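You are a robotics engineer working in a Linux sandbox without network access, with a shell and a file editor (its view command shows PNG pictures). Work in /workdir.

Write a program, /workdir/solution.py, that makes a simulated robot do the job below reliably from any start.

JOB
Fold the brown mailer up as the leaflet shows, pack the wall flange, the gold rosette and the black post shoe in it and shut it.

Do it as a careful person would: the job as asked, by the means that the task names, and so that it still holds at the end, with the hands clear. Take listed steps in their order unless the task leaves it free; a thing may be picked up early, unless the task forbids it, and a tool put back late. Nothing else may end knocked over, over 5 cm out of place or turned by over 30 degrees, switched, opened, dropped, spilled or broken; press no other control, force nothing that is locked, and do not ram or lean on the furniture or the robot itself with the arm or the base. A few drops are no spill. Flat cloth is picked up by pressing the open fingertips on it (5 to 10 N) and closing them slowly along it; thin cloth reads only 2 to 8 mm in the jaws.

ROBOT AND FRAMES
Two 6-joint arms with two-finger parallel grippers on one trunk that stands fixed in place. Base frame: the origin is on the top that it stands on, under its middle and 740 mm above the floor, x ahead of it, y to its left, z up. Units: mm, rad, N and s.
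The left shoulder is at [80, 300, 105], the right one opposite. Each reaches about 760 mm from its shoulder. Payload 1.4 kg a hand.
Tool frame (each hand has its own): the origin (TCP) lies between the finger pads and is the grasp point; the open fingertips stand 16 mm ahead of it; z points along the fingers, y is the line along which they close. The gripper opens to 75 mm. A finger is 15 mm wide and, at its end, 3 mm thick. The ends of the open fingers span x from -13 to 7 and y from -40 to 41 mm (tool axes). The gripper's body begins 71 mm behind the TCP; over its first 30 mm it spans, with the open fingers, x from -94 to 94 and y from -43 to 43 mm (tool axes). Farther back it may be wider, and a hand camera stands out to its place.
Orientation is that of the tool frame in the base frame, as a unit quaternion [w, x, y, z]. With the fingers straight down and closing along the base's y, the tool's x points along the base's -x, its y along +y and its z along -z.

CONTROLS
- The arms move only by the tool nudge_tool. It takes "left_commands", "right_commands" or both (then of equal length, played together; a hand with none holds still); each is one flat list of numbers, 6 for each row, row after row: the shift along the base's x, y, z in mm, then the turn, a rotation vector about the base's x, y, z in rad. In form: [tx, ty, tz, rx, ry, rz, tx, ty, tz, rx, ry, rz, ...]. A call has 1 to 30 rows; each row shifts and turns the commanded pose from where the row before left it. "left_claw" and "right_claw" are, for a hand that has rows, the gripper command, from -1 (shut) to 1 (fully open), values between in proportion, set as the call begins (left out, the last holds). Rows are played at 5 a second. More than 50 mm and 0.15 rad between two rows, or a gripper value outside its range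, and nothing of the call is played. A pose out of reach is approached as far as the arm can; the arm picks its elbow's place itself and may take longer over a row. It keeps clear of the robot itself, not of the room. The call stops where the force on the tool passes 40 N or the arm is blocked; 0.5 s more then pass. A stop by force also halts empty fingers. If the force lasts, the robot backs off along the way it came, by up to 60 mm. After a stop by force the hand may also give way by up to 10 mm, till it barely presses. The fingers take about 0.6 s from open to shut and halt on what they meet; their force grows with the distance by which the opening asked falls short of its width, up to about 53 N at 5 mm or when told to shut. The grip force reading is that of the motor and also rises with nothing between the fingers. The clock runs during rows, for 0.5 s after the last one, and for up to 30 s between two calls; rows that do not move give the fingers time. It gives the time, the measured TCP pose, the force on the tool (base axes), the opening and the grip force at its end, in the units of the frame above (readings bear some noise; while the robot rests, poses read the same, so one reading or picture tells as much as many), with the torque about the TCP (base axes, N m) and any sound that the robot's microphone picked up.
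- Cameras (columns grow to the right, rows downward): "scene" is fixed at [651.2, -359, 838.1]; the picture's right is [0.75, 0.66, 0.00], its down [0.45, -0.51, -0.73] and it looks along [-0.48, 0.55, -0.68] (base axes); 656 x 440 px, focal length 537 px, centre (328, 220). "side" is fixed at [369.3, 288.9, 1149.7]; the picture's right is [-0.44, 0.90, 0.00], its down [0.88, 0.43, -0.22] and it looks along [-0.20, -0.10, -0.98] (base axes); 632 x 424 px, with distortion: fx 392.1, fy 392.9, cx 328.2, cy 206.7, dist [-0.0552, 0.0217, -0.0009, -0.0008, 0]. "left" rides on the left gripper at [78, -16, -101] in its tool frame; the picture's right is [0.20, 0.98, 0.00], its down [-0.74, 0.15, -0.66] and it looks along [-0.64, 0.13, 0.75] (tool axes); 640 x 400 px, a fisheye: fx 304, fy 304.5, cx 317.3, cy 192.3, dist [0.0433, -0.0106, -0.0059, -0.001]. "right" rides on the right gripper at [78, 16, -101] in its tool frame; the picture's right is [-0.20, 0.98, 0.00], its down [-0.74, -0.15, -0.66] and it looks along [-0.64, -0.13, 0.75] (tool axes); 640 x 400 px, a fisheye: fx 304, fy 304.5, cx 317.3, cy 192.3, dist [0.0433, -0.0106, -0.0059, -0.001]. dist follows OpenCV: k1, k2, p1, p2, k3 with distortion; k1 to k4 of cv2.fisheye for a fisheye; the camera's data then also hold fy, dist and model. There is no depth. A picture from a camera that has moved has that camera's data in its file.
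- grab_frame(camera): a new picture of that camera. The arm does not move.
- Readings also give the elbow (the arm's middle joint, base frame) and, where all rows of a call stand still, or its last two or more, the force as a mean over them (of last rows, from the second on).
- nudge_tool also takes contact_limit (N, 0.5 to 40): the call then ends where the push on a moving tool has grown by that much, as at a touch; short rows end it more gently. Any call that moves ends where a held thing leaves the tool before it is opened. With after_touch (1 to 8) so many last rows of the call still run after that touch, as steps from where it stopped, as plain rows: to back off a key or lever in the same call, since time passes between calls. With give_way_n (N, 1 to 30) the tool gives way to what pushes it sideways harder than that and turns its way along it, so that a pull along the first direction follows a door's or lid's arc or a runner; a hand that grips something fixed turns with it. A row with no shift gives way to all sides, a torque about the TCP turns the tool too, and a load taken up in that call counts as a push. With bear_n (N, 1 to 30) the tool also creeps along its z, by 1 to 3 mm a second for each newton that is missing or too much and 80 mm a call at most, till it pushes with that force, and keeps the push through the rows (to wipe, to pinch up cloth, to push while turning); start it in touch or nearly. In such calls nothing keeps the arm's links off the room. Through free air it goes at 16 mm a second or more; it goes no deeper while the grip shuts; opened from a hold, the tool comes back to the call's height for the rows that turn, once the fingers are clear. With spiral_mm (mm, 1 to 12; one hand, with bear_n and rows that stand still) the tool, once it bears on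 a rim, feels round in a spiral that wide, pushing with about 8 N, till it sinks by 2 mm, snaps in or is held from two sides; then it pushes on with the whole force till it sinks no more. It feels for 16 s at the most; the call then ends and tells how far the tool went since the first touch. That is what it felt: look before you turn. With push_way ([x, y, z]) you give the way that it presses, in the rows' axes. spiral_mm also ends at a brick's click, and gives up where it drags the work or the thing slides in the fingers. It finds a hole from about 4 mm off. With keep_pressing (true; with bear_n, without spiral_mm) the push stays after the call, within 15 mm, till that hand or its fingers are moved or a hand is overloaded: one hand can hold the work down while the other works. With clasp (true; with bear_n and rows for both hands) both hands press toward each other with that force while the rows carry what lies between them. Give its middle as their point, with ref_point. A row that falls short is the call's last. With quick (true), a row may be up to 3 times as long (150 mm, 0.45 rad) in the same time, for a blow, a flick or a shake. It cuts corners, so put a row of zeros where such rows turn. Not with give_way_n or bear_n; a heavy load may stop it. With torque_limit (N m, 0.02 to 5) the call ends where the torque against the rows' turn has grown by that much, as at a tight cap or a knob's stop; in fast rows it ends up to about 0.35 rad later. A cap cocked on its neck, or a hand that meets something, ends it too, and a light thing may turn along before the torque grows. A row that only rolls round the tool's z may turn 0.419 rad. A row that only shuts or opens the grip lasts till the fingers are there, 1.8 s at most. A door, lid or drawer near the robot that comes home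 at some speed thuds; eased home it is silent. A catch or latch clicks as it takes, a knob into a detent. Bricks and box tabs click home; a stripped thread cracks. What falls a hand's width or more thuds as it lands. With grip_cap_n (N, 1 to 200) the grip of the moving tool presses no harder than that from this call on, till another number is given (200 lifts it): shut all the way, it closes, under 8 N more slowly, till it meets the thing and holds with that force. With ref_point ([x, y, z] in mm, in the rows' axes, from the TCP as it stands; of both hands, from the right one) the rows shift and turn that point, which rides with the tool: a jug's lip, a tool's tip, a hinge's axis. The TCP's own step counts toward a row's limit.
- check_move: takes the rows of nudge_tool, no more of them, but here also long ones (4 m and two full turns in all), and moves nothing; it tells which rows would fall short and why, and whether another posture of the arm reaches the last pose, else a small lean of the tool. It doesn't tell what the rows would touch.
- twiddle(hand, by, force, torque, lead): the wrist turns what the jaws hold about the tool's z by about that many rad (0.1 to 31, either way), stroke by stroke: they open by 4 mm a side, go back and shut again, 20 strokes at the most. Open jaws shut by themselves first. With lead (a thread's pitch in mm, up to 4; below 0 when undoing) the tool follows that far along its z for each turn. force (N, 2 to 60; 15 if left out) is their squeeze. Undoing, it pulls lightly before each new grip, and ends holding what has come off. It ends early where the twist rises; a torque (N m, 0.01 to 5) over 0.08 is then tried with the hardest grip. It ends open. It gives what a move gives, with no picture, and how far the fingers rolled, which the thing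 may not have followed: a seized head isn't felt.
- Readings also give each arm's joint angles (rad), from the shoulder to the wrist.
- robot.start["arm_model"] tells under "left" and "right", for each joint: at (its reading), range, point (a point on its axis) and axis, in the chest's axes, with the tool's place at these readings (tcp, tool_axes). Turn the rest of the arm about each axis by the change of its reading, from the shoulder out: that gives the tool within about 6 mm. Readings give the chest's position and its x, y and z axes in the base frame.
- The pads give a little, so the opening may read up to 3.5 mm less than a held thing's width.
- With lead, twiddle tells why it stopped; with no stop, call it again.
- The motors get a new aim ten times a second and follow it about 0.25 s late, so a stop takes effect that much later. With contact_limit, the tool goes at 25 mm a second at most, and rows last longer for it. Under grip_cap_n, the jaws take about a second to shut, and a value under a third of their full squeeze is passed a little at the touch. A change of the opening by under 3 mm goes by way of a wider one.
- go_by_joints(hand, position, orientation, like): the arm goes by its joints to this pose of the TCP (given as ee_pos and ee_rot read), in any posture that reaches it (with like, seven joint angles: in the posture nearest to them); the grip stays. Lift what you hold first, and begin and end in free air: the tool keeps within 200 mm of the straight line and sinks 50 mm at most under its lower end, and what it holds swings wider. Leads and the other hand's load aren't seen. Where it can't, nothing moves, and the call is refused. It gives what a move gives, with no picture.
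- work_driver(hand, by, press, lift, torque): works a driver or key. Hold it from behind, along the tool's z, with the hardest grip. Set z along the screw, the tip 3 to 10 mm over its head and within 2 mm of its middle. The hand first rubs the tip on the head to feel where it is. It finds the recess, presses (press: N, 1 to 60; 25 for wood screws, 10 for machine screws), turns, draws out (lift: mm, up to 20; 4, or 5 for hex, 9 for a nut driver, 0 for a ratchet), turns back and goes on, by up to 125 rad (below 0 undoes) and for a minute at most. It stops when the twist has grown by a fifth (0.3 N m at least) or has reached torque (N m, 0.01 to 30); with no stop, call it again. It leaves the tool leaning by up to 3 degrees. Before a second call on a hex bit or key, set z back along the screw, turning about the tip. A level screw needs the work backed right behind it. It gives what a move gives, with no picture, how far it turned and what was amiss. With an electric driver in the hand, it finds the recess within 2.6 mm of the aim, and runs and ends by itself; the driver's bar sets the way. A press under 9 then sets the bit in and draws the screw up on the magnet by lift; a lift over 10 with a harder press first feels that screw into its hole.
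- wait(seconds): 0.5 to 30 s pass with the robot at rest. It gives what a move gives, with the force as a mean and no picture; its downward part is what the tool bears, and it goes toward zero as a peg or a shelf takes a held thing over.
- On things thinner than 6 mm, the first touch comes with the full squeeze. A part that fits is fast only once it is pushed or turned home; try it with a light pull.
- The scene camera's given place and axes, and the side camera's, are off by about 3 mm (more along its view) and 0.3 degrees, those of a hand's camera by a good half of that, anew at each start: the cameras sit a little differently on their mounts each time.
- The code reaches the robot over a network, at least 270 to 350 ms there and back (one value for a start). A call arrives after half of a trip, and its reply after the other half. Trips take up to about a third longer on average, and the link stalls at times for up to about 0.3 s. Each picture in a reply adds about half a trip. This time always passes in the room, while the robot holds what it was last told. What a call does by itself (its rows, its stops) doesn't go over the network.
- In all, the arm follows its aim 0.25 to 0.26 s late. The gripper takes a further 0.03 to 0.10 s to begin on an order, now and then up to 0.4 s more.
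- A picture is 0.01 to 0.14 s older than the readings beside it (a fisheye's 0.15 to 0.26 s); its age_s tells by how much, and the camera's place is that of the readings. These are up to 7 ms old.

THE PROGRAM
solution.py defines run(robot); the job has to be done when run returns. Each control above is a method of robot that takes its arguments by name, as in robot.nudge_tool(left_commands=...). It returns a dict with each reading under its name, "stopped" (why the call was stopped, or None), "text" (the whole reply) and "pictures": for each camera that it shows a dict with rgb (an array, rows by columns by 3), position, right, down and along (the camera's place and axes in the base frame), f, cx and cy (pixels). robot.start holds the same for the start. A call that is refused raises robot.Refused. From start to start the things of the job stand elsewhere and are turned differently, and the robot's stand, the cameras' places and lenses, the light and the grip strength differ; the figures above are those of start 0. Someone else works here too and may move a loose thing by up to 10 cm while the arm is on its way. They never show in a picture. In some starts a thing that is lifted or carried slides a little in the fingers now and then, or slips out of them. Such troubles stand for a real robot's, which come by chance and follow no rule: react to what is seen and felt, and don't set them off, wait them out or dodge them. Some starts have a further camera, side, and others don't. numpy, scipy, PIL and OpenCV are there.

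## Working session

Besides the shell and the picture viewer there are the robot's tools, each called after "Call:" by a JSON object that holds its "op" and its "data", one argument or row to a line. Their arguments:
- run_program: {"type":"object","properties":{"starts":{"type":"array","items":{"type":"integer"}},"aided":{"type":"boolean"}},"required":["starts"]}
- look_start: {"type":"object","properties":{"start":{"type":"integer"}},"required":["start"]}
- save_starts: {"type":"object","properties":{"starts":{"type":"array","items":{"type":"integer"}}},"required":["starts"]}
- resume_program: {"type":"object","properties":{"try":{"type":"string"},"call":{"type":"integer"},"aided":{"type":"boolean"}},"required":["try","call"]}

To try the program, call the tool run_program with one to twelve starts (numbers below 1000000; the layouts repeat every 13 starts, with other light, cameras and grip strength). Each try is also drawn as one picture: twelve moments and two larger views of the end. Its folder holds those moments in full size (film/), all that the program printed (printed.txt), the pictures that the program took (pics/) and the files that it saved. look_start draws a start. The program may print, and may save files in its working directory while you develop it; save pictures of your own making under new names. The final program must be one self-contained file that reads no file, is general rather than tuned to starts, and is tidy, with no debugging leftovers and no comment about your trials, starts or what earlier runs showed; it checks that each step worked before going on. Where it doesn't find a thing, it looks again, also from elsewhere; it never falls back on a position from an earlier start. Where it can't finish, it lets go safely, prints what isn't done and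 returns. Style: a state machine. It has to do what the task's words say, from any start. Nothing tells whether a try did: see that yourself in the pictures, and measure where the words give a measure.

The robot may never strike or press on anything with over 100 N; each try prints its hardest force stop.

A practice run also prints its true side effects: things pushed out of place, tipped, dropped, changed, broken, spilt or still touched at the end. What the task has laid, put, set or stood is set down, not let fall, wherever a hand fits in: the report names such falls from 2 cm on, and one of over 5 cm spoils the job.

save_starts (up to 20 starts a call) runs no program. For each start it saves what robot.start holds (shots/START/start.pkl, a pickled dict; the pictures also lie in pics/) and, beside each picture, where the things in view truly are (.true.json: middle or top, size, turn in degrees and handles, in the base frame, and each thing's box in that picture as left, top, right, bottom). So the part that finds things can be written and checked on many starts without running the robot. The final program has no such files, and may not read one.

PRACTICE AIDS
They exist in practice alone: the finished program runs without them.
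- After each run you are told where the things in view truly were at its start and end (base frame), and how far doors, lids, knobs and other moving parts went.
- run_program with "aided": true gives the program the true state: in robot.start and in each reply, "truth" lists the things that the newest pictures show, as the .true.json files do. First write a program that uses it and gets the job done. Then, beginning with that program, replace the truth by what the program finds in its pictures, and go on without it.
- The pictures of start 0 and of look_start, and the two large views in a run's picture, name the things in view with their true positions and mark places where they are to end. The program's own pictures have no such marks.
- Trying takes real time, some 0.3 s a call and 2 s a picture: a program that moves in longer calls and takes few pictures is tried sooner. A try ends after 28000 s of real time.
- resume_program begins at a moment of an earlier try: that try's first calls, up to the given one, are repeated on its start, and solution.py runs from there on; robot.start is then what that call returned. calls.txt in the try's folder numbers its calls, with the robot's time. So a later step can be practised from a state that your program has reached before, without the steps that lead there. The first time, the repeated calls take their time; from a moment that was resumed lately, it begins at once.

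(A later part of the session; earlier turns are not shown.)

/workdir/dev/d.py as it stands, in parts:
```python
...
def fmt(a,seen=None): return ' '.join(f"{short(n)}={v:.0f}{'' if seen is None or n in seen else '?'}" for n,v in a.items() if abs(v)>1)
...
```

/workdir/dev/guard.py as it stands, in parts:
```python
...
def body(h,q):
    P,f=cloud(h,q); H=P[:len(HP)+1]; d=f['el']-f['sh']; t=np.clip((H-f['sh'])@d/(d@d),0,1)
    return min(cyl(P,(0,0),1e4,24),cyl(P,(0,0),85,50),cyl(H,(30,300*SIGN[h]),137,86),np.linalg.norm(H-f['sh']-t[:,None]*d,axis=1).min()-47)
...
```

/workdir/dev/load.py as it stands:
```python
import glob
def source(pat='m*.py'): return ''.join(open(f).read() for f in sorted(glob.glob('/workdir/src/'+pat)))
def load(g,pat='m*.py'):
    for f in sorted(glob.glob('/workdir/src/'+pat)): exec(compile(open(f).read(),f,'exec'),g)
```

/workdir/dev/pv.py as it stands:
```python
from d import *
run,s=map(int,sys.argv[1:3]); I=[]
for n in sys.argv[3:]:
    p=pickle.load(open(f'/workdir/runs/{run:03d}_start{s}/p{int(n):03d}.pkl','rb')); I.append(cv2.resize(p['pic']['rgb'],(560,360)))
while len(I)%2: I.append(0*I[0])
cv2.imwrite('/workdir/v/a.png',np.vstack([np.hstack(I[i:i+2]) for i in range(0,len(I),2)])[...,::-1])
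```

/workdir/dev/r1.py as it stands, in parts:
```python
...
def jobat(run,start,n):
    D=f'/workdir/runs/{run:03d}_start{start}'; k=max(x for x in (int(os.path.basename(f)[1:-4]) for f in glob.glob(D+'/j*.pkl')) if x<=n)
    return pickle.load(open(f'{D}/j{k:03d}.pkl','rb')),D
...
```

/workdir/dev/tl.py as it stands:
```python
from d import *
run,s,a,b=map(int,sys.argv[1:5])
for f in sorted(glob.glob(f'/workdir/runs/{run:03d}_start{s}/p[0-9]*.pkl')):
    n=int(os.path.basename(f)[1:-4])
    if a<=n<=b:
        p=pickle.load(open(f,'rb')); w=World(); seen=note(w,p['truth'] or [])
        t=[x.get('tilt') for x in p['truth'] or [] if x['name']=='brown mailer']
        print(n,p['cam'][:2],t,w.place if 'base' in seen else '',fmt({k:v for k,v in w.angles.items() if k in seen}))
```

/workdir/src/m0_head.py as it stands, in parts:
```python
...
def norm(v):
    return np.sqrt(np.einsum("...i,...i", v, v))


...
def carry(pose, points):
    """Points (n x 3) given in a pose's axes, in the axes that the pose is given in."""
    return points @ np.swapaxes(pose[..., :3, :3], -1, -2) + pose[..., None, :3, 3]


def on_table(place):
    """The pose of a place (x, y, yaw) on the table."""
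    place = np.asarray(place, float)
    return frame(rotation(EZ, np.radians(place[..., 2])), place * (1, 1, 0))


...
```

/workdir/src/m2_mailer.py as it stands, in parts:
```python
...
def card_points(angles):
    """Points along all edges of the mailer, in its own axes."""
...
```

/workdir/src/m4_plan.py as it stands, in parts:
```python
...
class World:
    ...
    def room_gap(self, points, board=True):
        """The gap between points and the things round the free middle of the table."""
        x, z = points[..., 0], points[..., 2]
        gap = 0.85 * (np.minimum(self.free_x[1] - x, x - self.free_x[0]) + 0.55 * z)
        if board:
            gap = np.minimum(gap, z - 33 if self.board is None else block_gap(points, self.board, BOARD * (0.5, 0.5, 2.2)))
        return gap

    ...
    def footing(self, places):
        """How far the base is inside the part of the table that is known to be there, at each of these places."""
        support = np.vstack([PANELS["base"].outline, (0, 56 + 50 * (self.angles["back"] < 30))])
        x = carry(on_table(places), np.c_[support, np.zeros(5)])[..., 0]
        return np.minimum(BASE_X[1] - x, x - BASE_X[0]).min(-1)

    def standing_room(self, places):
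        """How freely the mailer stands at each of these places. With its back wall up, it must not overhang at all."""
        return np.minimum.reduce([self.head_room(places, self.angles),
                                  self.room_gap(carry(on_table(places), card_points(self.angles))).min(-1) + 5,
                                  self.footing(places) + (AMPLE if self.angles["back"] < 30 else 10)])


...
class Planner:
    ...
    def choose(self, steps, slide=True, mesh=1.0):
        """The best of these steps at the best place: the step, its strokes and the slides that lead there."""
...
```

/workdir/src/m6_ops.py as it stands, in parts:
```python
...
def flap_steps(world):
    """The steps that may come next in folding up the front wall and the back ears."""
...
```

```bash
cd /workdir; for s in 14300 14301 14302 14303 14304 14305 14306 14307 14309 14311 14312; do echo "--- $s"; awk '/^## .* LID_FLAPS/{f=1} f' runs/082_start$s/log.txt | grep -E '^(>|  =|  u.*FAIL)' | sed -E 's/ \[[^]]*\]//g; s/ (last|lid|skew|tilt|s)=-?[0-9]+( |$)/ /2g; s/ t[0-9]+ look//' | cut -c1-135 | head -14; done
```

```text
--- 14300
> 578 fold_lid_flap 14 left m11 tuck last=98 lid=-9 | right m19 
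  = 613 (215,-6,-87) err -2,1,-0.3  front=87 back=84 tuck=54?
> 613 slide left wall (215,93,-87)
  = 628 (212,88,-88) err -2,1,-0.5  front=86 back=84 tuck=53
> 628 fold_lid_flap 16 right m14 Rw last=95 lid=1 | left m23 
  = 659 (213,89,-88) err -2,1,-0.1  front=86 back=84? tuck=53? Rw=54
> 659 slide left wall (177,-10,-88)
  = 675 (179,-5,-87) err -2,1,-0.4  front=87 back=84 tuck=54 Rw=54
> 675 fold_lid_flap 8 left m9 Lw last=95 lid=-6 | right m6 
  = 705 (178,-6,-87) err -2,1,0.6  front=87 back=83 tuck=54 Rw=54 Lw=54
> 705 bring_wings_in 19 right m16 Rw tilt=50 skew=25 | left m20 Lw skew=15
  = 726 (160,-6,-87) err -1,0,0.0  front=86 back=86 lid=43 tuck=54 Rw=88 Lw=87
> 726 tuck_in 20 left m25 spot=0 lean=35 | right m21 s=1 lean=40 
  = 771 (161,2,-87)   front=87 back=86 lid=96 tuck=54/83! Rw=88 Lw=88
--- 14301
> 650 fold_lid_flap 10 left m11 tuck last=98 lid=-9 | right m18 
  = 683 (214,-9,-91) err -10,3,-0.4  front=89 back=84 tuck=55?
> 683 fold_lid_flap 11 right m10 Rw last=95 lid=-0 | left m23 
  = 714 (215,-9,-92) err -7,3,0.5  front=89 back=84 tuck=55 Rw=53
> 714 fold_lid_flap 6 left m7 Lw last=95 lid=-9 | right m5 
  = 749 (213,-9,-91) err -7,3,-0.4  front=90 back=84 tuck=55 Rw=53 Lw=55
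> 749 bring_wings_in 24 right m20 Rw tilt=50 skew=15 | left m20 Lw skew=15
  u 770 rileriscsi FAIL  -587/970 left 3.6s
  = 772 (99,-10,-92) err -8,3,0.2  front=87? back=84 tuck=55 Rw=53 Lw=55
> 772 slide left wall (153,-10,-92)
  = 789 (149,-9,-93) err -7,2,0.3  front=89 back=84 tuck=52 Rw=52 Lw=51
> 789 bring_wings_in 24 right m20 Rw tilt=50 skew=15 | left m20 Lw skew=15
  u 808 rileriscsi FAIL  -402/1005 left 3.2s
  = 810 (101,-8,-94) err -6,3,-0.3  front=91? back=91? lid=9 tuck=54 Rw=53 Lw=57
--- 14302
> 625 fold_lid_flap 14 left m12 tuck last=98 lid=-8 | right m19 
  = 659 (224,-4,-89) err 0,4,-0.2  front=87 back=84 tuck=57?
> 659 slide left wall (224,95,-89)
  = 673 (224,89,-89) err 2,4,0.1  front=85 back=84 tuck=54
> 673 fold_lid_flap 16 right m13 Rw last=95 lid=1 | left m23 
  = 702 (222,90,-89) err -0,4,0.3  front=87? back=84? tuck=55? Rw=55
> 702 slide left wall (168,-9,-89)
  = 716 (169,-4,-89) err 1,5,0.1  front=87 back=84 tuck=54 Rw=54
> 716 fold_lid_flap 9 left m8 Lw last=95 lid=-7 | right m7 
  = 747 (168,-4,-89) err 1,5,-0.6  front=88 back=83 tuck=56 Rw=54 Lw=55
> 747 bring_wings_in 19 right m16 Rw tilt=50 skew=25 | left m20 Lw skew=15
  = 767 (158,-4,-88) err 2,4,-0.5  front=86 back=87 lid=42 tuck=55 Rw=87 Lw=87
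> 767 tuck_in 16 right m20 spot=30 lean=35 | left m13 s=-1 lean=30 
  = 804 (156,-6,-88)   front=89 back=87 lid=96 tuck=97/84! Rw=87 Lw=85
--- 14303
> 551 fold_lid_flap 14 right m21 tuck last=98 lid=-8 | left m19 
  = 584 (213,3,-88) err -10,-1,0.4  front=87 back=84? tuck=54?
> 584 fold_lid_flap 14 right m12 Rw last=95 lid=2 | left m23 
  = 613 (212,4,-87) err -11,-1,0.7  front=87 back=84 tuck=55 Rw=55
> 613 fold_lid_flap 12 left m11 Lw last=95 lid=1
  = 634 (216,2,-86) err -10,-0,0.4  front=87 back=84 tuck=55 Rw=55 Lw=53
> 634 bring_wings_in 19 right m16 Rw tilt=50 skew=25 | left m20 Lw skew=15
  = 652 (204,1,-84) err -10,-1,0.6  front=87 back=87 lid=43 tuck=54 Rw=93/88! Lw=87
> 652 tuck_in 25 left m24 spot=15 lean=35 | right m21 s=1 lean=40 
  = 691 (209,7,-83) err -11,-1,0.1  front=86 back=90 lid=107/92! tuck=71/88! Rw=91 Lw=87
  = 702 (207,7,-83)   front=86 back=91 lid=91 tuck=72/88! Rw=91 Lw=87
--- 14304
> 599 fold_lid_flap 12 left m21 tuck last=98 lid=-9 | right m19 
  = 634 (222,1,-90) err -7,0,-0.2  front=86 back=84 tuck=54?
> 634 fold_lid_flap 14 right m12 Rw last=95 lid=1 | left m23 
  = 667 (221,1,-92) err -6,-0,0.5  front=87 back=84 tuck=53 Rw=53
> 667 fold_lid_flap 8 left m11 Lw last=95 lid=-6 | right m7 
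  = 699 (220,-3,-91) err -6,-1,-0.3  front=87 back=84 tuck=54 Rw=53 Lw=55
> 699 bring_wings_in 22 right m20 Rw tilt=50 skew=15 | left m20 Lw skew=25
  = 719 (199,-3,-92) err -6,-1,0.4  front=88? back=87? lid=41 tuck=54 Rw=88 Lw=87
> 719 tuck_in 25 left m24 spot=15 lean=35 | right m21 s=1 lean=40 
  = 770 (201,-2,-92)   front=92/86! back=88 lid=94 tuck=80/85! Rw=88 Lw=87
  = 780 (201,-1,-92)   front=92/86! back=89 lid=92 tuck=81/85! Rw=88 Lw=87
--- 14305
> 634 fold_lid_flap 13 left m21 tuck last=98 lid=-8 | right m19 
  = 667 (226,3,-93) err -5,1,-0.0  front=86 back=84 tuck=57
> 667 fold_lid_flap 9 right m8 Rw last=95 lid=0 | left m23 
  = 698 (226,3,-93) err -5,2,0.1  front=87 back=83 tuck=54 Rw=55
> 698 fold_lid_flap 7 left m8 Lw last=95 lid=-6 | right m5 
  = 730 (226,3,-93) err -4,2,-0.0  front=87 back=83 tuck=56 Rw=55 Lw=55
> 730 bring_wings_in 23 right m20 Rw tilt=50 skew=15 | left m20 Lw skew=25
  = 749 (204,2,-93) err -5,1,0.3  front=87 back=87 lid=41 tuck=54 Rw=88 Lw=87
> 749 tuck_in 25 left m24 spot=15 lean=35 | right m21 s=1 lean=40 
  = 788 (208,5,-93) err -5,2,0.2  front=91/87! back=90 lid=92 tuck=85 Rw=88 Lw=87
  = 798 (207,5,-93)   front=92/87! back=89 lid=90 tuck=85 Rw=88 Lw=87
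--- 14306
> 554 fold_lid_flap 14 left m21 tuck last=98 lid=-8 | right m19 
  = 587 (214,6,-93) err -10,2,0.1  front=87 back=84 tuck=56
> 587 fold_lid_flap 12 right m10 Rw last=95 lid=0 | left m23 
  = 618 (214,7,-93) err -10,2,0.0  front=88 back=84? tuck=54? Rw=55
> 618 slide left wall (178,-26,-93)
  = 632 (180,-22,-93) err -10,3,-0.6  front=87 back=84 tuck=55 Rw=56
> 632 fold_lid_flap 7 left m7 Lw last=95 lid=-8 | right m6 
  = 663 (180,-22,-92) err -10,3,-0.4  front=88 back=84 tuck=55 Rw=54 Lw=55
> 663 bring_wings_in 19 right m16 Rw tilt=50 skew=25 | left m20 Lw skew=15
  = 683 (164,-21,-94) err -9,2,0.1  front=87 back=87 lid=43 tuck=54 Rw=88 Lw=87
> 683 tuck_in 22 right m19 spot=15 lean=42 | left m21 s=-1 lean=40 
  = 722 (169,-27,-93) err -9,2,-0.2  front=89 back=87 lid=90 tuck=104/89! Rw=88 Lw=87
  = 732 (169,-27,-93) err -9,2,-0.1  front=88 back=86 lid=87 tuck=104/89! Rw=88 Lw=87
--- 14307
> 665 fold_lid_flap 13 left m21 tuck last=98 lid=-11 | right m19 
  = 698 (225,-7,-90) err 1,-4,0.2  front=88 back=86 tuck=56?
> 698 fold_lid_flap 6 right m9 Rw last=95 lid=-1 | left m6 
  = 730 (224,-9,-90) err 0,-5,0.2  front=90 back=85 tuck=56? Rw=54
> 730 fold_lid_flap 8 left m9 Lw last=95 lid=-2 | right m7 
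  = 763 (224,-11,-89) err 2,-4,0.6  front=88 back=85 tuck=55 Rw=54 Lw=54
> 763 bring_wings_in 19 right m16 Rw tilt=50 skew=25 | left m16 Lw skew=25
  = 788 (214,-12,-90) err 0,-3,-0.4  front=89? back=86 lid=51 tuck=52 Rw=87 Lw=87
> 788 tuck_in 25 right m24 spot=15 lean=35 | left m21 s=-1 lean=40 
  = 830 (214,-14,-91) err -1,-3,0.2  front=89 back=85 lid=97 tuck=79 Rw=87 Lw=89
  = 840 (214,-14,-91)   front=89 back=85 lid=99 tuck=77/82! Rw=87 Lw=89
--- 14309
> 568 fold_lid_flap 18 left m21 tuck last=98 lid=-9 | right m19 
  = 600 (225,-1,-90) err -4,0,-0.5  front=87 back=84 tuck=56?
> 600 fold_lid_flap 11 right m9 Rw last=95 lid=0 | left m19 
  = 633 (226,-1,-91) err -3,1,0.3  front=87 back=84? tuck=55? Rw=54
> 633 fold_lid_flap 5 left m7 Lw last=95 lid=-8 | right m4 
  = 666 (223,1,-91) err -3,2,-0.0  front=88 back=83 tuck=55 Rw=55 Lw=55
> 666 bring_wings_in 19 right m20 Rw tilt=50 skew=15 | left m16 Lw skew=25
  = 685 (206,-0,-92) err -2,2,-0.0  front=89? back=87 lid=42 tuck=55 Rw=88 Lw=87
> 685 tuck_in 25 left m24 spot=15 lean=35 | right m21 s=1 lean=40 
  = 724 (210,1,-92) err -2,1,-0.3  front=88 back=91 lid=91 tuck=74/88! Rw=88 Lw=87
  = 735 (209,1,-92)   front=89 back=91 lid=85/91! tuck=73/88! Rw=88 Lw=87
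--- 14311
> 746 fold_lid_flap 16 right m21 tuck last=98 lid=-12 | left m19 
  = 780 (227,1,-90) err 5,-1,0.0  front=87 back=85? tuck=56?
> 780 fold_lid_flap 8 right m10 Rw last=95 lid=-2 | left m21 
  = 813 (226,-1,-90) err 4,-1,0.2  front=86 back=85? tuck=55? Rw=54
> 813 fold_lid_flap 8 left m10 Lw last=95 lid=-2 | right m7 
  = 845 (226,-1,-90) err 4,-0,-0.0  front=87 back=85 tuck=55 Rw=54 Lw=54
> 845 bring_wings_in 19 right m16 Rw tilt=50 skew=25 | left m20 Lw skew=25
  = 865 (218,-2,-90) err 4,-1,-0.1  front=87? back=85? lid=48 tuck=54 Rw=89 Lw=92
> 865 tuck_in 25 right m24 spot=15 lean=35 | left m21 s=-1 lean=40 
  = 906 (218,-7,-91) err 5,-0,-0.0  front=86 back=88 lid=110/96! tuck=72/83! Rw=89 Lw=90
  = 916 (216,-7,-91)   front=88 back=86 lid=96 tuck=77/83! Rw=89 Lw=90
--- 14312
> 678 fold_lid_flap 13 left m11 tuck last=98 lid=-10 | right m18 
  = 710 (223,-3,-90) err 1,2,-0.4  front=89 back=86 tuck=56?
> 710 fold_lid_flap 7 right m9 Rw last=95 lid=-1 | left m23 
  = 743 (222,-5,-91) err 2,1,-0.6  front=89 back=85 tuck=55 Rw=54
> 743 fold_lid_flap 7 left m7 Lw last=95 lid=-9 | right m5 
  = 775 (225,-6,-91) err -0,2,0.3  front=89 back=84 tuck=55 Rw=53 Lw=54
> 775 bring_wings_in 19 right m16 Rw tilt=50 skew=25 | left m20 Lw skew=25
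  = 795 (214,-7,-90) err 1,1,0.0  front=89? back=87 lid=44 tuck=54? Rw=87 Lw=96/88!
> 795 tuck_in 25 right m24 spot=15 lean=35 | left m21 s=-1 lean=40 
  = 834 (218,-11,-89) err -0,1,-0.0  front=91 back=89 lid=94 tuck=83 Rw=87 Lw=92
  = 844 (217,-10,-89)   front=90 back=88 lid=93 tuck=83 Rw=87 Lw=92
```

```bash
cd /workdir; ./F 082 14301 750 768 | grep -v "travel\|^[0-9]* [lr][ei]" ; ./F 082 14305 731 745 | grep -v "travel\|^[0-9]* [lr][ei]"; ./F 082 14301 790 806 | grep -v "travel\|^[0-9]* [lr][ei]"; grep "  cal" runs/082_start1430[015]/log.txt | cut -c1-260
```

```text
759 bring_wings_in L (-125,46,149.6)(-99,90,159.2) F(-1,2,1) w51.8 g0 R (96,91,156.6)(122,47,146.8) F(-0,1,-1) w51.8 g0 
760 bring_wings_in L (-102,-4,88.4)(-62,-2,122.3) F(-1,2,0) w52.0 g0 R (62,1,121.5)(102,-1,87.8) F(-1,2,1) w51.8 g0 
761 bring_wings_in L (-99,1,95.0)(-57,-4,125.9) F(-2,1,5) w52.0 g0 R (63,-6,110.6)(105,-1,81.6) F(0,1,1) w51.8 g0 
763 bring_wings_in L (-174,25,127.7)(-131,37,154.2) F(1,0,0) w51.9 g0 R (134,39,151.5)(176,28,124.7) F(-1,0,-1) w51.8 g0 
738 bring_wings_in L (-122,45,145.4)(-97,90,166.1) F(-1,2,1) w54.9 g0 R (98,89,159.5)(124,46,148.4) F(1,2,0) w52.1 g0 
739 bring_wings_in L (-94,4,96.1)(-57,-4,136.1) F(0,2,3) w55.0 g1 R (59,3,128.0)(98,1,93.1) F(1,1,0) w51.9 g0 
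740 bring_wings_in L (-97,4,90.0)(-56,-12,123.3) F(1,-1,2) w55.1 g1 R (57,-5,118.9)(99,-0,88.9) F(-0,0,2) w51.9 g0 
742 bring_wings_in L (-174,23,123.2)(-132,28,157.9) F(1,-1,-0) w55.1 g0 R (132,35,152.6)(175,24,126.0) F(-1,1,0) w52.0 g0 
796 bring_wings_in L (-121,48,153.7)(-95,91,164.5) F(-2,2,1) w51.8 g0 R (99,85,156.8)(125,41,147.3) F(2,-0,-1) w51.8 g0 
797 bring_wings_in L (-96,4,97.3)(-61,10,134.9) F(-3,3,1) w51.8 g0 R (65,4,128.5)(101,-3,91.8) F(2,2,0) w51.8 g0 
798 bring_wings_in L (-95,9,103.3)(-54,5,135.5) F(-4,3,6) w51.9 g1 R (57,-6,125.5)(98,-2,94.3) F(3,2,3) w51.8 g0 
800 bring_wings_in L (-173,26,128.6)(-130,37,155.9) F(0,0,-0) w52.0 g0 R (134,31,152.4)(177,20,126.0) F(-0,1,0) w51.8 g0 
runs/082_start14300/log.txt:  cal [ 0.2 -0.  -0.  -2.5 -0.7 -1.2] [-1.9  1.  -1.1  0.2 -0.1 -0. ] [ 0.   0.  -0.   0.4  0.5 -3.2] [10.8  1.   0.7 -0.  -0.3  0. ]
runs/082_start14301/log.txt:  cal [-0.  -0.   0.1  2.5  0.6 -1.9] [10.2 -0.7 -1.7  0.2  0.   0. ] [-0.3  0.1  0.3  4.4 -0.7 -1.9] [20.2 -0.2 -3.6  0.2 -0.3 -0. ]
runs/082_start14305/log.txt:  cal [ 0.4  0.  -0.2  2.7  1.5  0.5] [10.5  1.  -2.7  0.1 -0.1 -0. ] [0.5 0.2 0.6 3.  2.8 0.7] [13.1  4.  -0.9 -0.4 -0.2  0. ]
```

```bash
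cd /workdir; ./F 082 14304 522 552 | cut -c1-150; echo; ./F 082 14306 478 504 | cut -c1-150
```

```text
523 travel<view_of L (41,12,182.5)(-34,7,180.3) F(-1,-0,-0) w75.2 g0 
525 lele ok  463/563  left  0.4s
525 t1097 look (224,2,-90) err -7,-0,0.1  front=86 back=85
## 525 PACK t1097 wall1343 cpu122
> 525 pack 25 left m22 tilt=36 [40. 21. 57.]
526 travel<pick_up L (-560,-168,78.1)(-485,-158,78.4) F(-0,-0,1) w75.2 g0 
527 travel<pick_up L (-557,-190,78.2)(-484,-171,78.9) F(0,1,-0) w75.2 g0 
528 le wall flange [ 37.2 520.7  15. ] 0.76 err [-8.8 -2.3  0. ]
529 pick_up<pack L (-555,-197,26.0)(-483,-178,26.5) F(0,-0,0) w75.2 g0 
530 pick_up<pack L (-521,-188,26.3)(-521,-188,26.3) F(-0,-1,0) w0.1 g24 
531 pick_up<pack L (-521,-188,26.3)(-521,-188,26.3) F(-0,-0,2) w0.1 g24 
532 pick_up<pack L (-522,-187,26.1)(-519,-186,26.1) F(-0,1,0) w4.0 g0 
533 pick_up<pack L (-520,-187,25.6)(-520,-187,25.6) F(-2,-0,1) w0.1 g32 
!! 533 Setback in packing the parts: the wall flange is not between the pads.
534 put_back<unwind L (-554,-196,76.6)(-482,-176,77.8) F(-0,0,-2) w75.0 g0 
536 travel<view_of L (-129,-86,177.9)(-104,-35,227.1) F(0,0,-2) w75.0 g0 
537 travel<view_of L (-125,-87,177.6)(-101,-36,227.4) F(0,1,1) w75.0 g0 
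539 lele ok  313/350  left  0.2s
539 t1132 look (223,2,-90) err -8,0,0.0  front=87 back=85
540 travel<view_of L (-519,-120,106.3)(-460,-166,114.0) F(1,0,1) w75.0 g0 
542 le wall flange [ 60.2 528.2  15. ] 0.71 err [-9.8 -1.8  0. ]
> 542 pack 26 left m23 tilt=36 [40. 21. 57.]
543 travel<pick_up L (-505,-196,79.9)(-542,-131,79.6) F(-1,0,1) w75.0 g0 
544 le wall flange [ 57.5 534.2  15. ] 0.66 err [-12.5   4.2   0. ]
545 pick_up<pack L (-512,-199,24.3)(-549,-134,24.5) F(0,0,0) w75.0 g0 
546 pick_up<pack L (-516,-188,22.0)(-542,-143,22.1) F(-0,0,-0) w52.4 g16 
547 pick_up<pack L (-517,-188,21.9)(-542,-143,21.9) F(1,1,-0) w52.2 g42 
548 pick_up<pack L (-516,-188,74.7)(-541,-143,74.5) F(0,0,-2) w52.2 g42 
549 travel<approach L (17,-4,100.8)(68,-4,114.5) F(2,0,2) w52.2 g42 
550 le ok  178/236  left  0.1s
552 pack L (16,19,19.3)(67,19,32.8) F(-0,-0,2) w52.2 g42 

479 travel<view_of L (-102,-85,185.0)(-67,-36,229.2) F(0,-1,-1) w74.8 g0 
480 travel<view_of L (-94,-77,195.5)(-62,-25,239.5) F(-1,-0,-1) w74.8 g0 
482 lerile ok  667/643  left  0.4s
482 t1070 look (213,8,-93) err -10,2,-0.6  front=88 back=84
## 482 STATION t1070 wall1292 cpu121
## 482 PACK t1070 wall1293 cpu122
> 482 pack 27 left m24 tilt=36 [40. 21. 57.]
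483 travel<park R (425,137,147.9)(458,121,147.8) F(0,1,2) w35.6 g0 
484 travel<pick_up L (-638,-243,78.7)(-693,-192,79.0) F(4,-1,-1) w74.8 g0 
485 le wall flange [ 15.4 680.7  15. ] 0.64 err [-4.6 -1.3  0. ]
486 pick_up<pack L (-636,-252,26.4)(-691,-202,26.6) F(0,0,1) w74.8 g0 
487 pick_up<pack L (-662,-228,24.9)(-662,-228,24.9) F(2,-1,-2) w0.0 g30 
488 pick_up<pack L (-663,-227,25.0)(-663,-227,25.0) F(0,0,0) w0.0 g30 
!! 488 Setback in packing the parts: the wall flange is not between the pads.
489 put_back<unwind L (-634,-252,75.5)(-689,-201,75.3) F(-0,-0,-0) w75.1 g0 
491 travel<view_of L (-125,-86,176.8)(-103,-34,226.8) F(0,-0,2) w75.1 g0 
492 travel<view_of L (-120,-93,176.9)(-98,-41,226.9) F(-1,0,0) w75.1 g0 
494 lele ok  309/345  left  0.3s
494 t1104 look (212,8,-93) err -11,2,-0.8  front=87 back=84
495 travel<view_of L (-634,-114,114.2)(-575,-156,132.4) F(2,-2,0) w75.1 g0 
496 travel<view_of L (-639,-109,116.3)(-580,-152,134.1) F(0,-1,1) w75.1 g0 
498 le wall flange [ -2.  700.3  15. ] 0.67 err [-7.   1.3  0. ]
> 498 pack 27 left m24 tilt=36 [40. 21. 57.]
499 travel<pick_up L (-707,-274,79.5)(-656,-218,79.3) F(0,0,1) w75.1 g0 
500 le wall flange [ -0.  701.6  15. ] 0.69 err [-5.   2.6  0. ]
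501 pick_up<pack L (-708,-272,26.8)(-658,-217,26.3) F(-1,-1,0) w75.1 g0 
502 pick_up<pack L (-700,-265,25.2)(-665,-226,24.8) F(-1,-1,-0) w52.0 g17 
503 pick_up<pack L (-700,-264,24.8)(-665,-225,24.4) F(0,1,-0) w52.0 g41 
504 pick_up<pack L (-699,-264,73.5)(-665,-226,73.8) F(0,1,-3) w52.0 g40 
```

```bash
cd /workdir; ./R dev/tl.py 82 14301 748 772 | cut -c1-200;  ./R dev/tl.py 82 14305 729 749 | cut -c1-200; ./F 082 14301 750 758; ./R dev/pv.py 82 14301 753 757 764 765 2>&1 | tail -1
```

```text
748 sc [0] [220. -12. -91.] front=91 back=84 tuck=54 RBe=90 Rw=53 Ro=90 Rt=86 Ri=94 Lw=54 Lt=88
749 si [0] [220. -12. -91.] front=91 back=84 tuck=54 RBe=90 Rw=53 Ro=90 Rt=86 Ri=94 Lw=54 Lt=88
754 le [0] [220. -12. -91.] front=91 back=84 tuck=54 Rw=53 LFe=90 LBe=90 Lw=54 Lo=90 Lt=88 Li=91
757 ri [0] [220. -12. -91.] tuck=54 RBe=90 Rw=53 Ro=90 Rt=86 Ri=94 LBe=90 Lw=54 Lo=90 Lt=88
764 ri [0] [107. -13. -92.] lid=1 tuck=53 RBe=90 Rw=52 Ro=90 Rt=86 Ri=94 LBe=90 Lw=54 Lo=90 Lt=88
765 le [0] [107. -13. -92.] lid=1 tuck=53 RBe=90 Rw=52 Ro=90 Rt=86 Ri=94 LBe=90 Lw=54 Lo=90 Lt=88
768 ri [0] [107. -13. -92.] back=84 lid=1 tuck=53 RBe=90 Rw=52 Ro=90 Rt=86 Ri=94 LBe=90 Lw=54 Lt=88
769 sc [0] [107. -13. -92.] back=84 lid=1 tuck=53 RBe=90 Rw=52 Ro=90 Rt=86 Ri=94 LBe=90 Lw=54 Lt=88
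770 si [0] [107. -13. -92.] back=84 lid=1 tuck=53 RBe=90 Rw=52 Ro=90 Rt=86 Ri=94 LBe=90 Lw=54 Lo=90 Lt=88
771 sc [0] [107. -13. -92.] back=84 lid=1 tuck=53 RBe=90 Rw=52 Ro=90 Rt=86 Ri=94 LBe=90 Lw=54 Lo=90 Lt=88
772 si [0] [107. -13. -92.] back=84 lid=1 tuck=53 RBe=90 Rw=52 Ro=90 Rt=86 Ri=94 LBe=90 Lw=54 Lo=90 Lt=88
729 sc [0] [230.   1. -93.] front=87 back=84 lid=1 tuck=55 RFe=90 RBe=90 Rw=54 Ro=90 Rt=85 Ri=94 Lw=54
730 si [0] [230.   1. -93.] front=87 back=84 lid=1 tuck=55 RFe=90 RBe=90 Rw=54 Ro=90 Rt=85 Ri=94 Lw=54
733 le [0] [230.   1. -93.] front=87 back=84 lid=1 tuck=55 Rw=54 LFe=90 LBe=90 Lw=54 Lo=90 Lt=77 Li=102
736 ri [0] [230.   1. -93.] lid=1 RBe=90 Rw=54 Ro=90 Rt=85 Ri=94 LBe=90 Lw=54 Lo=90 Lt=77 Li=102
743 ri [0] [209.   1. -93.] RFe=90 RBe=90 Rw=88 Ro=90 Rt=85 Ri=94 LBe=90 Lw=88 Lo=90 Lt=77 Li=102
744 le [0] [209.   1. -93.] lid=42 RFe=90 Rw=88 Ro=90 Rt=85 Ri=94 LFe=90 Lw=88 Lo=90 Lt=77 Li=102
747 ri [0] [209.   1. -93.] lid=42 tuck=54 Rw=88 Ro=90 Rt=85 Ri=94 LFe=90 Lw=88 Lo=90 Lt=77 Li=102
748 sc [0] [209.   1. -93.] back=87 lid=42 tuck=54 RFe=90 Rw=88 Ro=90 Rt=85 Ri=94 LFe=90 Lw=88 Lo=90 Lt=77 Li=102
749 si [0] [209.   1. -93.] front=87 back=87 lid=42 tuck=54 RFe=90 Rw=88 Ro=90 Rt=85 Ri=94 LFe=90 Lw=88 Lo=90 Lt=77 Li=102
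750 travel<park R (413,121,166.7)(446,106,166.5) F(0,1,1) w35.8 g0 
751 travel<park R (415,125,146.3)(447,109,146.0) F(1,1,1) w35.8 g0 
752 travel<park R (415,130,150.2)(446,114,150.1) F(1,-2,-2) w35.8 g0 
753 travel<approach L (-160,47,151.4)(-134,90,161.7) F(1,-2,-0) w51.8 g0 
754 le ok  95/140  left  0.1s
756 travel<approach R (134,95,159.3)(160,51,148.6) F(-1,1,1) w51.8 g0 
757 ri ok  120/137  left  0.1s
FileNotFoundError: [Errno 2] No such file or directory: '/workdir/runs/082_start14301/p753.pkl'
```

```bash
cd /workdir; cat > dev/bt.py <<'E'
from d import *
run,s=map(int,sys.argv[1:3]); old={}
for f in sorted(glob.glob(f'/workdir/runs/{run:03d}_start{s}/p[0-9]*.pkl'),key=lambda f:int(os.path.basename(f)[1:-4])):
    p=pickle.load(open(f,'rb'))
    for t in p['truth'] or []:
        if t['name'] in ('order board','leaflet',*PARTS):
            m=np.array(t['middle'])
            if t['name'] in old and norm(m-old[t['name']])>2.5 and (m[2]<30 or t['name']=='leaflet') and abs(m[2]-old[t['name']][2])<4: print(os.path.basename(f)[1:-4],t['name'][-6:],(m-old[t['name']])[:2],end='; ')
            old[t['name']]=m
print()
E
for s in 14300 14301 14302 14303 14304 14305 14306 14307 14308 14309 14311 14312; do echo -n "$s: "; ./R dev/bt.py 82 $s; done; python3 dev/ov.py 82 14308 | cut -c1-1500
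```

```text
14300: 14301: 14302: 14303: 14304: 14305: 14306: 14307: 14308: 14309: 14311: 14312: [14308] |SURV |FIND |FLAP 46:priseLBe/l21 64:creasLBe/l17 85l>(132,210,-124) 98l>(132,243,176) 111r>(222,243,92) 126:prisefront/l27 145r>(183,117,140) 160:creasfront/l20 177l>(184,150,80) uF179 192r>(184,-15,68) 208:creasfront/l21 236l>(202,-7,68) 251l>(201,-37,56) 266:priseRBe/l18 284:creasLBe/l13 **the stroke is out of reach.** 293l>(200,5,68) 306l>(186,65,44) 321:creasRBe/l17 348:creasRBe/l18 370l>(130,64,-85) LFe=-23/-51! LBe=61/48! 385:creasLBe/r11 |BACK 403l>(192,222,-37) uF417 |FLAP 419l>(127,68,-81) LFe=-26/-44! 432:creasfront/l15 LFe=-21/-52! |BACK 448:raiseRBe/l9 **the stroke is out of reach.** LFe=-29/-52! 458r>(112,72,-74) 472:raiseRBe/l11 **the stroke is out of reach.** LFe=-38/-52! 482l>(173,-57,68) LFe=-40/-61! 496:raiseRBe/r10 back=1/7! LFe=-42/-52! TILT7 522l>(190,252,-145) uF537 RFe=-17/-67! Ro=-1/5! LFe=-39/-49! Lo=1/11! Lt=1/6! TILT5 539l>(191,249,-141) uF541 RFe=-23/-110! LFe=-40/-48! 554l>(145,193,-113) back=2/6! RFe=-23/-75! TILT4 RFe=-22/-75! TILT4 **there is no way to raise the back wall.** 571:raiseRBe/l6 |STAT 595l>(190,61,-102) |EARS 609:frontRFe/r21 uF611 **a fingertip has landed on the card's edge.** 633:frontRFe/r19 uF636 662r>(206,328,-101) 677:frontLFe/l24 701:frontLFe/l17 uF710 732:priseRi/l9 750r>(161,-39,-150) 764:frontRFe/r14 791:frontRFe/r6 819l>(170,48,-122) 833:priseLi/l17 uF835 |SIDE 852l>(156,9,-99) Lt=3/-1! Li=8/15! 865:roll_/l12 F40@890 F40@914 **the tabs did not click home.** 933:roll_/l13 970l>(195,123,-96) 984:roll_/r12 |STAT 101
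Traceback (most recent call last):
  File "/workdir/dev/bt.py", line 7, in <module>
    m=np.array(t['middle'])
               ~^^^^^^^^^^
KeyError: 'middle'
Traceback (most recent call last):
  File "/workdir/dev/bt.py", line 7, in <module>
    m=np.array(t['middle'])
               ~^^^^^^^^^^
KeyError: 'middle'
Traceback (most recent call last):
  File "/workdir/dev/bt.py", line 7, in <module>
    m=np.array(t['middle'])
               ~^^^^^^^^^^
KeyError: 'middle'
Traceback (most recent call last):
  File "/workdir/dev/bt.py", line 7, in <module>
    m=np.array(t['middle'])
               ~^^^^^^^^^^
KeyError: 'middle'
Traceback (most recent call last):
  File "/workdir/dev/bt.py", line 7, in <module>
    m=np.array(t['middle'])
               ~^^^^^^^^^^
KeyError: 'middle'
Traceback (most recent call last):
  File "/workdir/dev/bt.py", line 7, in <module>
    m=np.array(t['middle'])
               ~^^^^^^^^^^
KeyError: 'middle'
Traceback (most recent call last):
  File "/workdir/dev/bt.py", line 7, in <module>
    m=np.array(t['middle'])
               ~^^^^^^^^^^
KeyError: 'middle'
Traceback (most recent call last):
  File "/workdir/dev/bt.py", line 7, in <module>
    m=np.array(t['middle'])
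               ~^^^^^^^^^^
KeyError: 'middle'
Traceback (most recent call last):
  File "/workdir/dev/bt.py", line 7, in <module>
    m=np.array(t['middle'])
               ~^^^^^^^^^^
KeyError: 'middle'
Traceback (most recent call last):
  File "/workdir/dev/bt.py", line 7, in <module>
    m=np.array(t['middle'])
               ~^^^^^^^^^^
KeyError: 'middle'
Traceback (most recent call last):
  File "/workdir/dev/bt.py", line 7, in <module>
    m=np.array(t['middle'])
               ~^^^^^^^^^^
KeyError: 'middle'
Traceback (most recent call last):
  File "/workdir/dev/bt.py", line 7, in <module>
    m=np.array(t['middle'])
               ~^^^^^^^^^^
KeyError: 'middle'
```

```bash
cd /workdir; ./F 082 14300 178 182 | cut -c1-220; ./F 082 14301 48 51 | cut -c1-220;  ./F 082 14301 339 342 | cut -c1-220; for s in 14300 14301 14302 14303 14304 14305 14306 14307 14308 14309 14311 14312; do echo -n "$s: "; awk '/^> .*roll_in/{if(n)printf "%d%s ",n,c; n=0;c=""; printf "[%s %s]",$4,$5} /press<press_home/{n++; if(/click/)c=c"c"n} END{printf "%d%s\n",n,c}' runs/082_start$s/log.txt; done
```

```text
178 le ok  130/175  left  0.1s
180 prise L (159,85,-0.0)(92,85,3.5) F(-1,-0,4) w66.6 g0 
181 prise L (158,81,-3.4)(92,81,0.2) F(-3,-2,22) w66.2 g0 
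182 prise L (150,86,-0.2)(90,85,3.2) F(-2,-0,1) w59.6 g0 {'stopped': 'stopped in row 4 (left hand) F at 40 N 
!! 182 Setback in folding up the front wall and the back ears: a move was stopped.
48 ri ok  62/68  left  0.1s
50 prise R (-43,-53,5.5)(-43,-128,1.3) F(1,-0,3) w75.1 g0 
51 prise R (-43,-53,3.8)(-43,-128,0.4) F(1,-1,0) w75.2 g0 {'stopped': 'stopped in row 4 (right hand) F at 40 N 
!! 51 Setback in folding up the front wall and the back ears: a move was stopped.
340 prise L (-250,0,-1.0)(-175,0,3.9) F(2,0,14) w75.0 g0 
341 prise L (-252,-1,-2.5)(-178,-1,0.3) F(6,-1,24) w74.3 g0 
342 prise L (-245,-3,0.6)(-179,-3,3.7) F(-0,-1,0) w66.1 g0 {'stopped': 'stopped in row 4 (left hand) F at 40 N 
!! 342 Setback in folding in the front ears: a move was stopped.
14300: [15 left]10c9 [14 right]3c2
14301: [14 left]21 [13 left]2c1 [7 right]2c1
14302: [14 right]21 [13 right]2c1 [13 left]6c5
14303: [14 left]2c1 [14 right]2c1
14304: [14 left]11c10 [8 right]2c1
14305: [14 left]21 [13 left]5 [8 right]2c1
14306: [15 right]1 [14 left]5c4
14307: [15 right]4c3 [15 left]2c1
14308: [12 left]21 [13 left]3c2 [12 right]2c1
14309: [14 left]2c1 [11 right]6c2
14311: [13 left]21 [13 left]2c1 [12 right]7c6
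14312: [15 left]6c5 [15 right]2c1
```

```bash
cd /workdir; grep -n "def note" -A14 dev/d.py | head -24; sed -i "s/np.array(t\['middle'\])/np.array(t.get('middle_mm') or [v for k,v in t.items() if k.startswith(('middle','centre','pos'))][0])/" dev/bt.py; for s in 14300 14301 14302 14303 14304 14305 14306 14307 14308 14309 14311 14312; do echo -n "$s: "; ./R dev/bt.py 82 $s 2>&1 | tail -1; done
```

```text
12:def note(w,T):
13-    seen=set()
14-    for t in T:
15-        n=NAMES.get(t['name'].replace('brown mailer ',''))
16-        if n: w.angles[n]=t['now']; seen.add(n)
17-        if t['name'] in PARTS: w.parts[t['name']]=vec(*t['centre'][:2],t['foot_top_z'][0])
18-        if t['name']=='brown mailer': w.place=vec(*t['centre'][:2],t['yaw']); seen.add('base')
19-        if t['name']=='order board': w.board=on_table([*t['centre'][:2],t['yaw']])
20-    return seen
21-def armsof(read,cal=None):
22-    arms={h:Arm(h) for h in HANDS}
23-    for hand,arm in arms.items():
24-        w,x,y,z=read[hand+"_ee_rot"]; tcp=frame(Rotation.from_quat([x,y,z,w]).as_matrix(),read[hand+"_ee_pos"])
25-        arm.q=arm.aim=backward(hand,tcp@TCP_TO_TIPS)[0]; arm.opening=read[hand+"_gripper_width"]
26-        if cal: arm.offsets=cal[hand].copy()
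14300: 625 flange [-3. 94.]; 625 osette [-4. 94.]; 625 t shoe [-3. 93.]; 653 osette [3. 1.]; 672 flange [-34. -94.]; 672 osette [-35. -94.]; 672 t shoe [-34. -95.]; 720 flange [-19.   0.]; 720 osette [-20.   1.]; 720 t shoe [-19.   0.]; 759 flange [0. 6.]; 759 osette [2. 6.]; 759 t shoe [1. 5.]; 
14301: 764 flange [-110.   -4.]; 764 osette [-110.    0.]; 764 t shoe [-112.   -1.]; 784 flange [48.  2.]; 784 osette [50.  2.]; 784 t shoe [49.  2.]; 801 flange [-51.  -1.]; 801 osette [-48.   2.]; 801 t shoe [-50.   1.]; 
14302: 670 flange [-1. 94.]; 670 osette [-2. 93.]; 670 t shoe [-2. 93.]; 713 flange [-54. -95.]; 713 osette [-54. -95.]; 713 t shoe [-54. -95.]; 761 flange [-11.   1.]; 761 osette [-11.   1.]; 761 t shoe [-11.   0.]; 
14303: 629 flange [ 4. -3.]; 629 osette [ 2. -3.]; 629 t shoe [ 3. -3.]; 646 flange [-12.  -1.]; 646 osette [-12.   0.]; 646 t shoe [-12.  -2.]; 684 flange [7. 6.]; 684 osette [4. 6.]; 684 t shoe [6. 5.]; 
14304: 535 flange [24.  7.]; 627 osette [-2. -2.]; 660 flange [-3.  0.]; 660 t shoe [-3.  1.]; 678 t shoe [ 0. -3.]; 713 flange [-22.  -1.]; 713 osette [-21.   0.]; 713 t shoe [-21.   0.]; 752 flange [3. 0.]; 
14305: 743 flange [-22.   0.]; 743 osette [-22.   1.]; 743 t shoe [-22.   1.]; 781 flange [4. 1.]; 781 osette [4. 1.]; 781 t shoe [5. 1.]; 
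14306: 490 flange [-15.  17.]; 629 flange [-34. -29.]; 629 osette [-35. -30.]; 629 t shoe [-34. -29.]; 677 flange [-18.   0.]; 677 osette [-16.   2.]; 677 t shoe [-17.   1.]; 715 flange [ 5. -5.]; 715 osette [ 5. -5.]; 715 t shoe [ 5. -5.]; 
14307: 742 flange [ 0. -3.]; 742 t shoe [ 0. -3.]; 776 flange [-9. -1.]; 776 osette [-8. -1.]; 776 t shoe [-8. -1.]; 
14308: 220 osette [ 4. -2.]; 220 t shoe [ 7. -2.]; 229  board [ 6. -3.]; 381 flange [  4. -87.]; 381 osette [-28. -87.]; 381 t shoe [-60. -85.]; 385  board [-28. -86.]; 493 flange [  8. -29.]; 493 osette [  8. -29.]; 493 t shoe [  8. -28.]; 493  board [  8. -29.]; 515 flange [  9. -14.]; 515 osette [ 16. -13.]; 515 t shoe [ 23. -12.]; 520  board [ 16. -13.]; 926 flange [ 11. -25.]; 926 osette [  9. -25.]; 926 t shoe [  6. -26.]; 973  board [  9. -25.]; 1039 t shoe [5. 3.]; 1070 t shoe [ 4. -1.]; 
14309: 659 flange [-3.  3.]; 659 osette [-3.  2.]; 659 t shoe [-3.  2.]; 679 flange [-19.  -1.]; 679 osette [-16.   0.]; 679 t shoe [-18.   1.]; 717 flange [4. 1.]; 717 osette [4. 1.]; 717 t shoe [4. 1.]; 
14311: 570 t shoe [3. 0.]; 630  board [ 3. -1.]; 859 flange [-7.  1.]; 859 osette [-8.  0.]; 859 t shoe [-8.  1.]; 899 flange [-2. -5.]; 899 osette [-1. -6.]; 899 t shoe [-2. -4.]; 
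14312: 769 flange [ 5. -2.]; 769 osette [ 4. -2.]; 769 t shoe [ 4. -2.]; 788 flange [-11.   0.]; 788 osette [-12.   0.]; 788 t shoe [-12.   0.]; 827 flange [ 5. -3.]; 827 osette [ 4. -4.]; 827 t shoe [ 5. -4.]; 
```

```bash
cd /workdir; cat > dev/q1.py <<'E'
from r1 import *
for n in (177,192,370):
    j,D=jobat(82,14308,n); w=j.world; P=j.body.planner
    print(n,w.place,w.board[:2,3],w.board[:2,1],fmt(w.angles),w.standing_room(w.place[None]),w.footing(w.place))
    step,ways,legs=P.choose(flap_steps(w))
    for way,path in legs:
        print(step.name,way.hand,way.how.get('name'))
        for p,r,g in zip(path,w.standing_room(path),w.room_gap(carry(on_table(path),card_points(w.angles))).min(-1)): print('  ',p.round(),round(r),round(g),end='')
        print()
E
./R dev/q1.py; ./L 082 14308 | grep -E "^  =" | awk '$2>150 && $2<420' | cut -c1-120
```

```text
177 [183.9 117.2 139.5] [ 274.5 -196.9] [-0.2 -1. ] front=61 Rw=-1 LBe=61 [2.9] -3.3134731029705335
fold the front left front
   [184. 117. 140.] 3 -2   [184. 150. 140.] 18 30   [166. 183. 488.] 30 25   [148. 183. 476.] 20 15   [148. 183. 464.] 22 17   [166. 183. 452.] 27 22   [184. 150. 440.] 28 46
fold the front right front
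   [184. 150. 440.] 28 46   [202. 117. 428.] 25 28   [202.  84. 428.] 8 22   [184.  51. 440.] 6 5   [166.  18. 440.] 21 16   [184. -15. 428.] 19 14
192 [183.9 117.2 139.5] [ 274.5 -196.9] [-0.2 -1. ] front=61 Rw=-1 LBe=61 [2.9] -3.3134731029705335
fold the front left front
   [184. 117. 140.] 3 -2   [184. 150. 140.] 18 30   [166. 183. 488.] 30 25   [148. 183. 476.] 20 15   [148. 183. 464.] 22 17   [166. 183. 452.] 27 22   [184. 150. 440.] 28 46
fold the front right front
   [184. 150. 440.] 28 46   [202. 117. 428.] 25 28   [202.  84. 428.] 8 22   [184.  51. 440.] 6 5   [166.  18. 440.] 21 16   [184. -15. 428.] 19 14
370 [202.2  64.1  46.7] [ 274.5 -196.9] [-0.2 -1. ] front=88 back=1 lid=-1 RFe=-17 RBe=89 LFe=-22 LBe=60 [6.3] -18.677565235256054
fold the back ear left ('back ear', 1)
   [202.  64.  47.] 6 27   [184.  97. 395.] 20 20   [166. 130. 383.] 16 22   [148. 163. 371.] 7 33   [130. 130. 359.] 9 52   [148.  97. 347.] 8 33   [148.  97. 335.] 17 27   [166. 130. 323.] 23 18   [148. 163. 311.] 15 10   [130. 163. 299.] 14 9   [112. 130. 287.] 13 8   [112.  97. 275.] 15 17   [130.  64. 275.] 6 1
  = 160 t286 look (182,118,140) err -2,4,0.8  front=24? LBe=60
  = 177 t319 look (184,117,140) err -0,6,0.5  front=61 LBe=61
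  = 192 t351 look (183,151,80) err -0,6,0.4  front=61 LBe=60
  = 208 t379 look (185,-10,68) err -1,6,0.2  front=63 LBe=61
  = 236 t430 look (184,-7,68) err -0,6,-0.2  front=89 RFe=-22 LFe=-25 LBe=60
  = 251 t463 look (201,-4,68) err 1,7,0.6  front=89 RFe=-24 LFe=-22 LBe=60
  = 266 t489 look (201,-32,56) err -0,7,-0.1  front=89 RFe=-18 LFe=-24? LBe=60?
  = 284 t529 look (202,-28,56) err -0,7,-0.0  front=88 RFe=-17 RBe=18 LFe=-23? LBe=60?
  = 293 t546 look (200,-28,56) err -2,7,-0.0  front=87 RFe=-17 RBe=18 LFe=-24? LBe=62?
  = 306 t573 look (204,-1,68) err -0,7,-0.0  front=88 RFe=-16 RBe=20 LFe=-23? LBe=61
  = 321 t599 look (198,58,45) err -0,6,0.0  front=89 RFe=-16 RBe=21 LFe=-23? LBe=58
  = 348 t646 look (197,60,47) err -2,8,0.6  front=88 RFe=-17 RBe=61 LFe=-21 LBe=60
  = 370 t688 look (202,64,47) err -2,9,0.7  front=88 RFe=-17 RBe=89 LFe=-22? LBe=60
  = 385 t728 look (132,77,-84) err -1,7,0.6  front=84 RFe=-20? RBe=91? LFe=-23/-51! LBe=61/48!
  = 403 t764 look (138,90,-85) err -0,10,0.4  front=82 RFe=-17 RBe=89 LFe=-23? LBe=90?
  = 419 t794 look (163,200,-33) err -0,6,0.1  front=71 RFe=-16 RBe=81 LFe=-22? LBe=89
```

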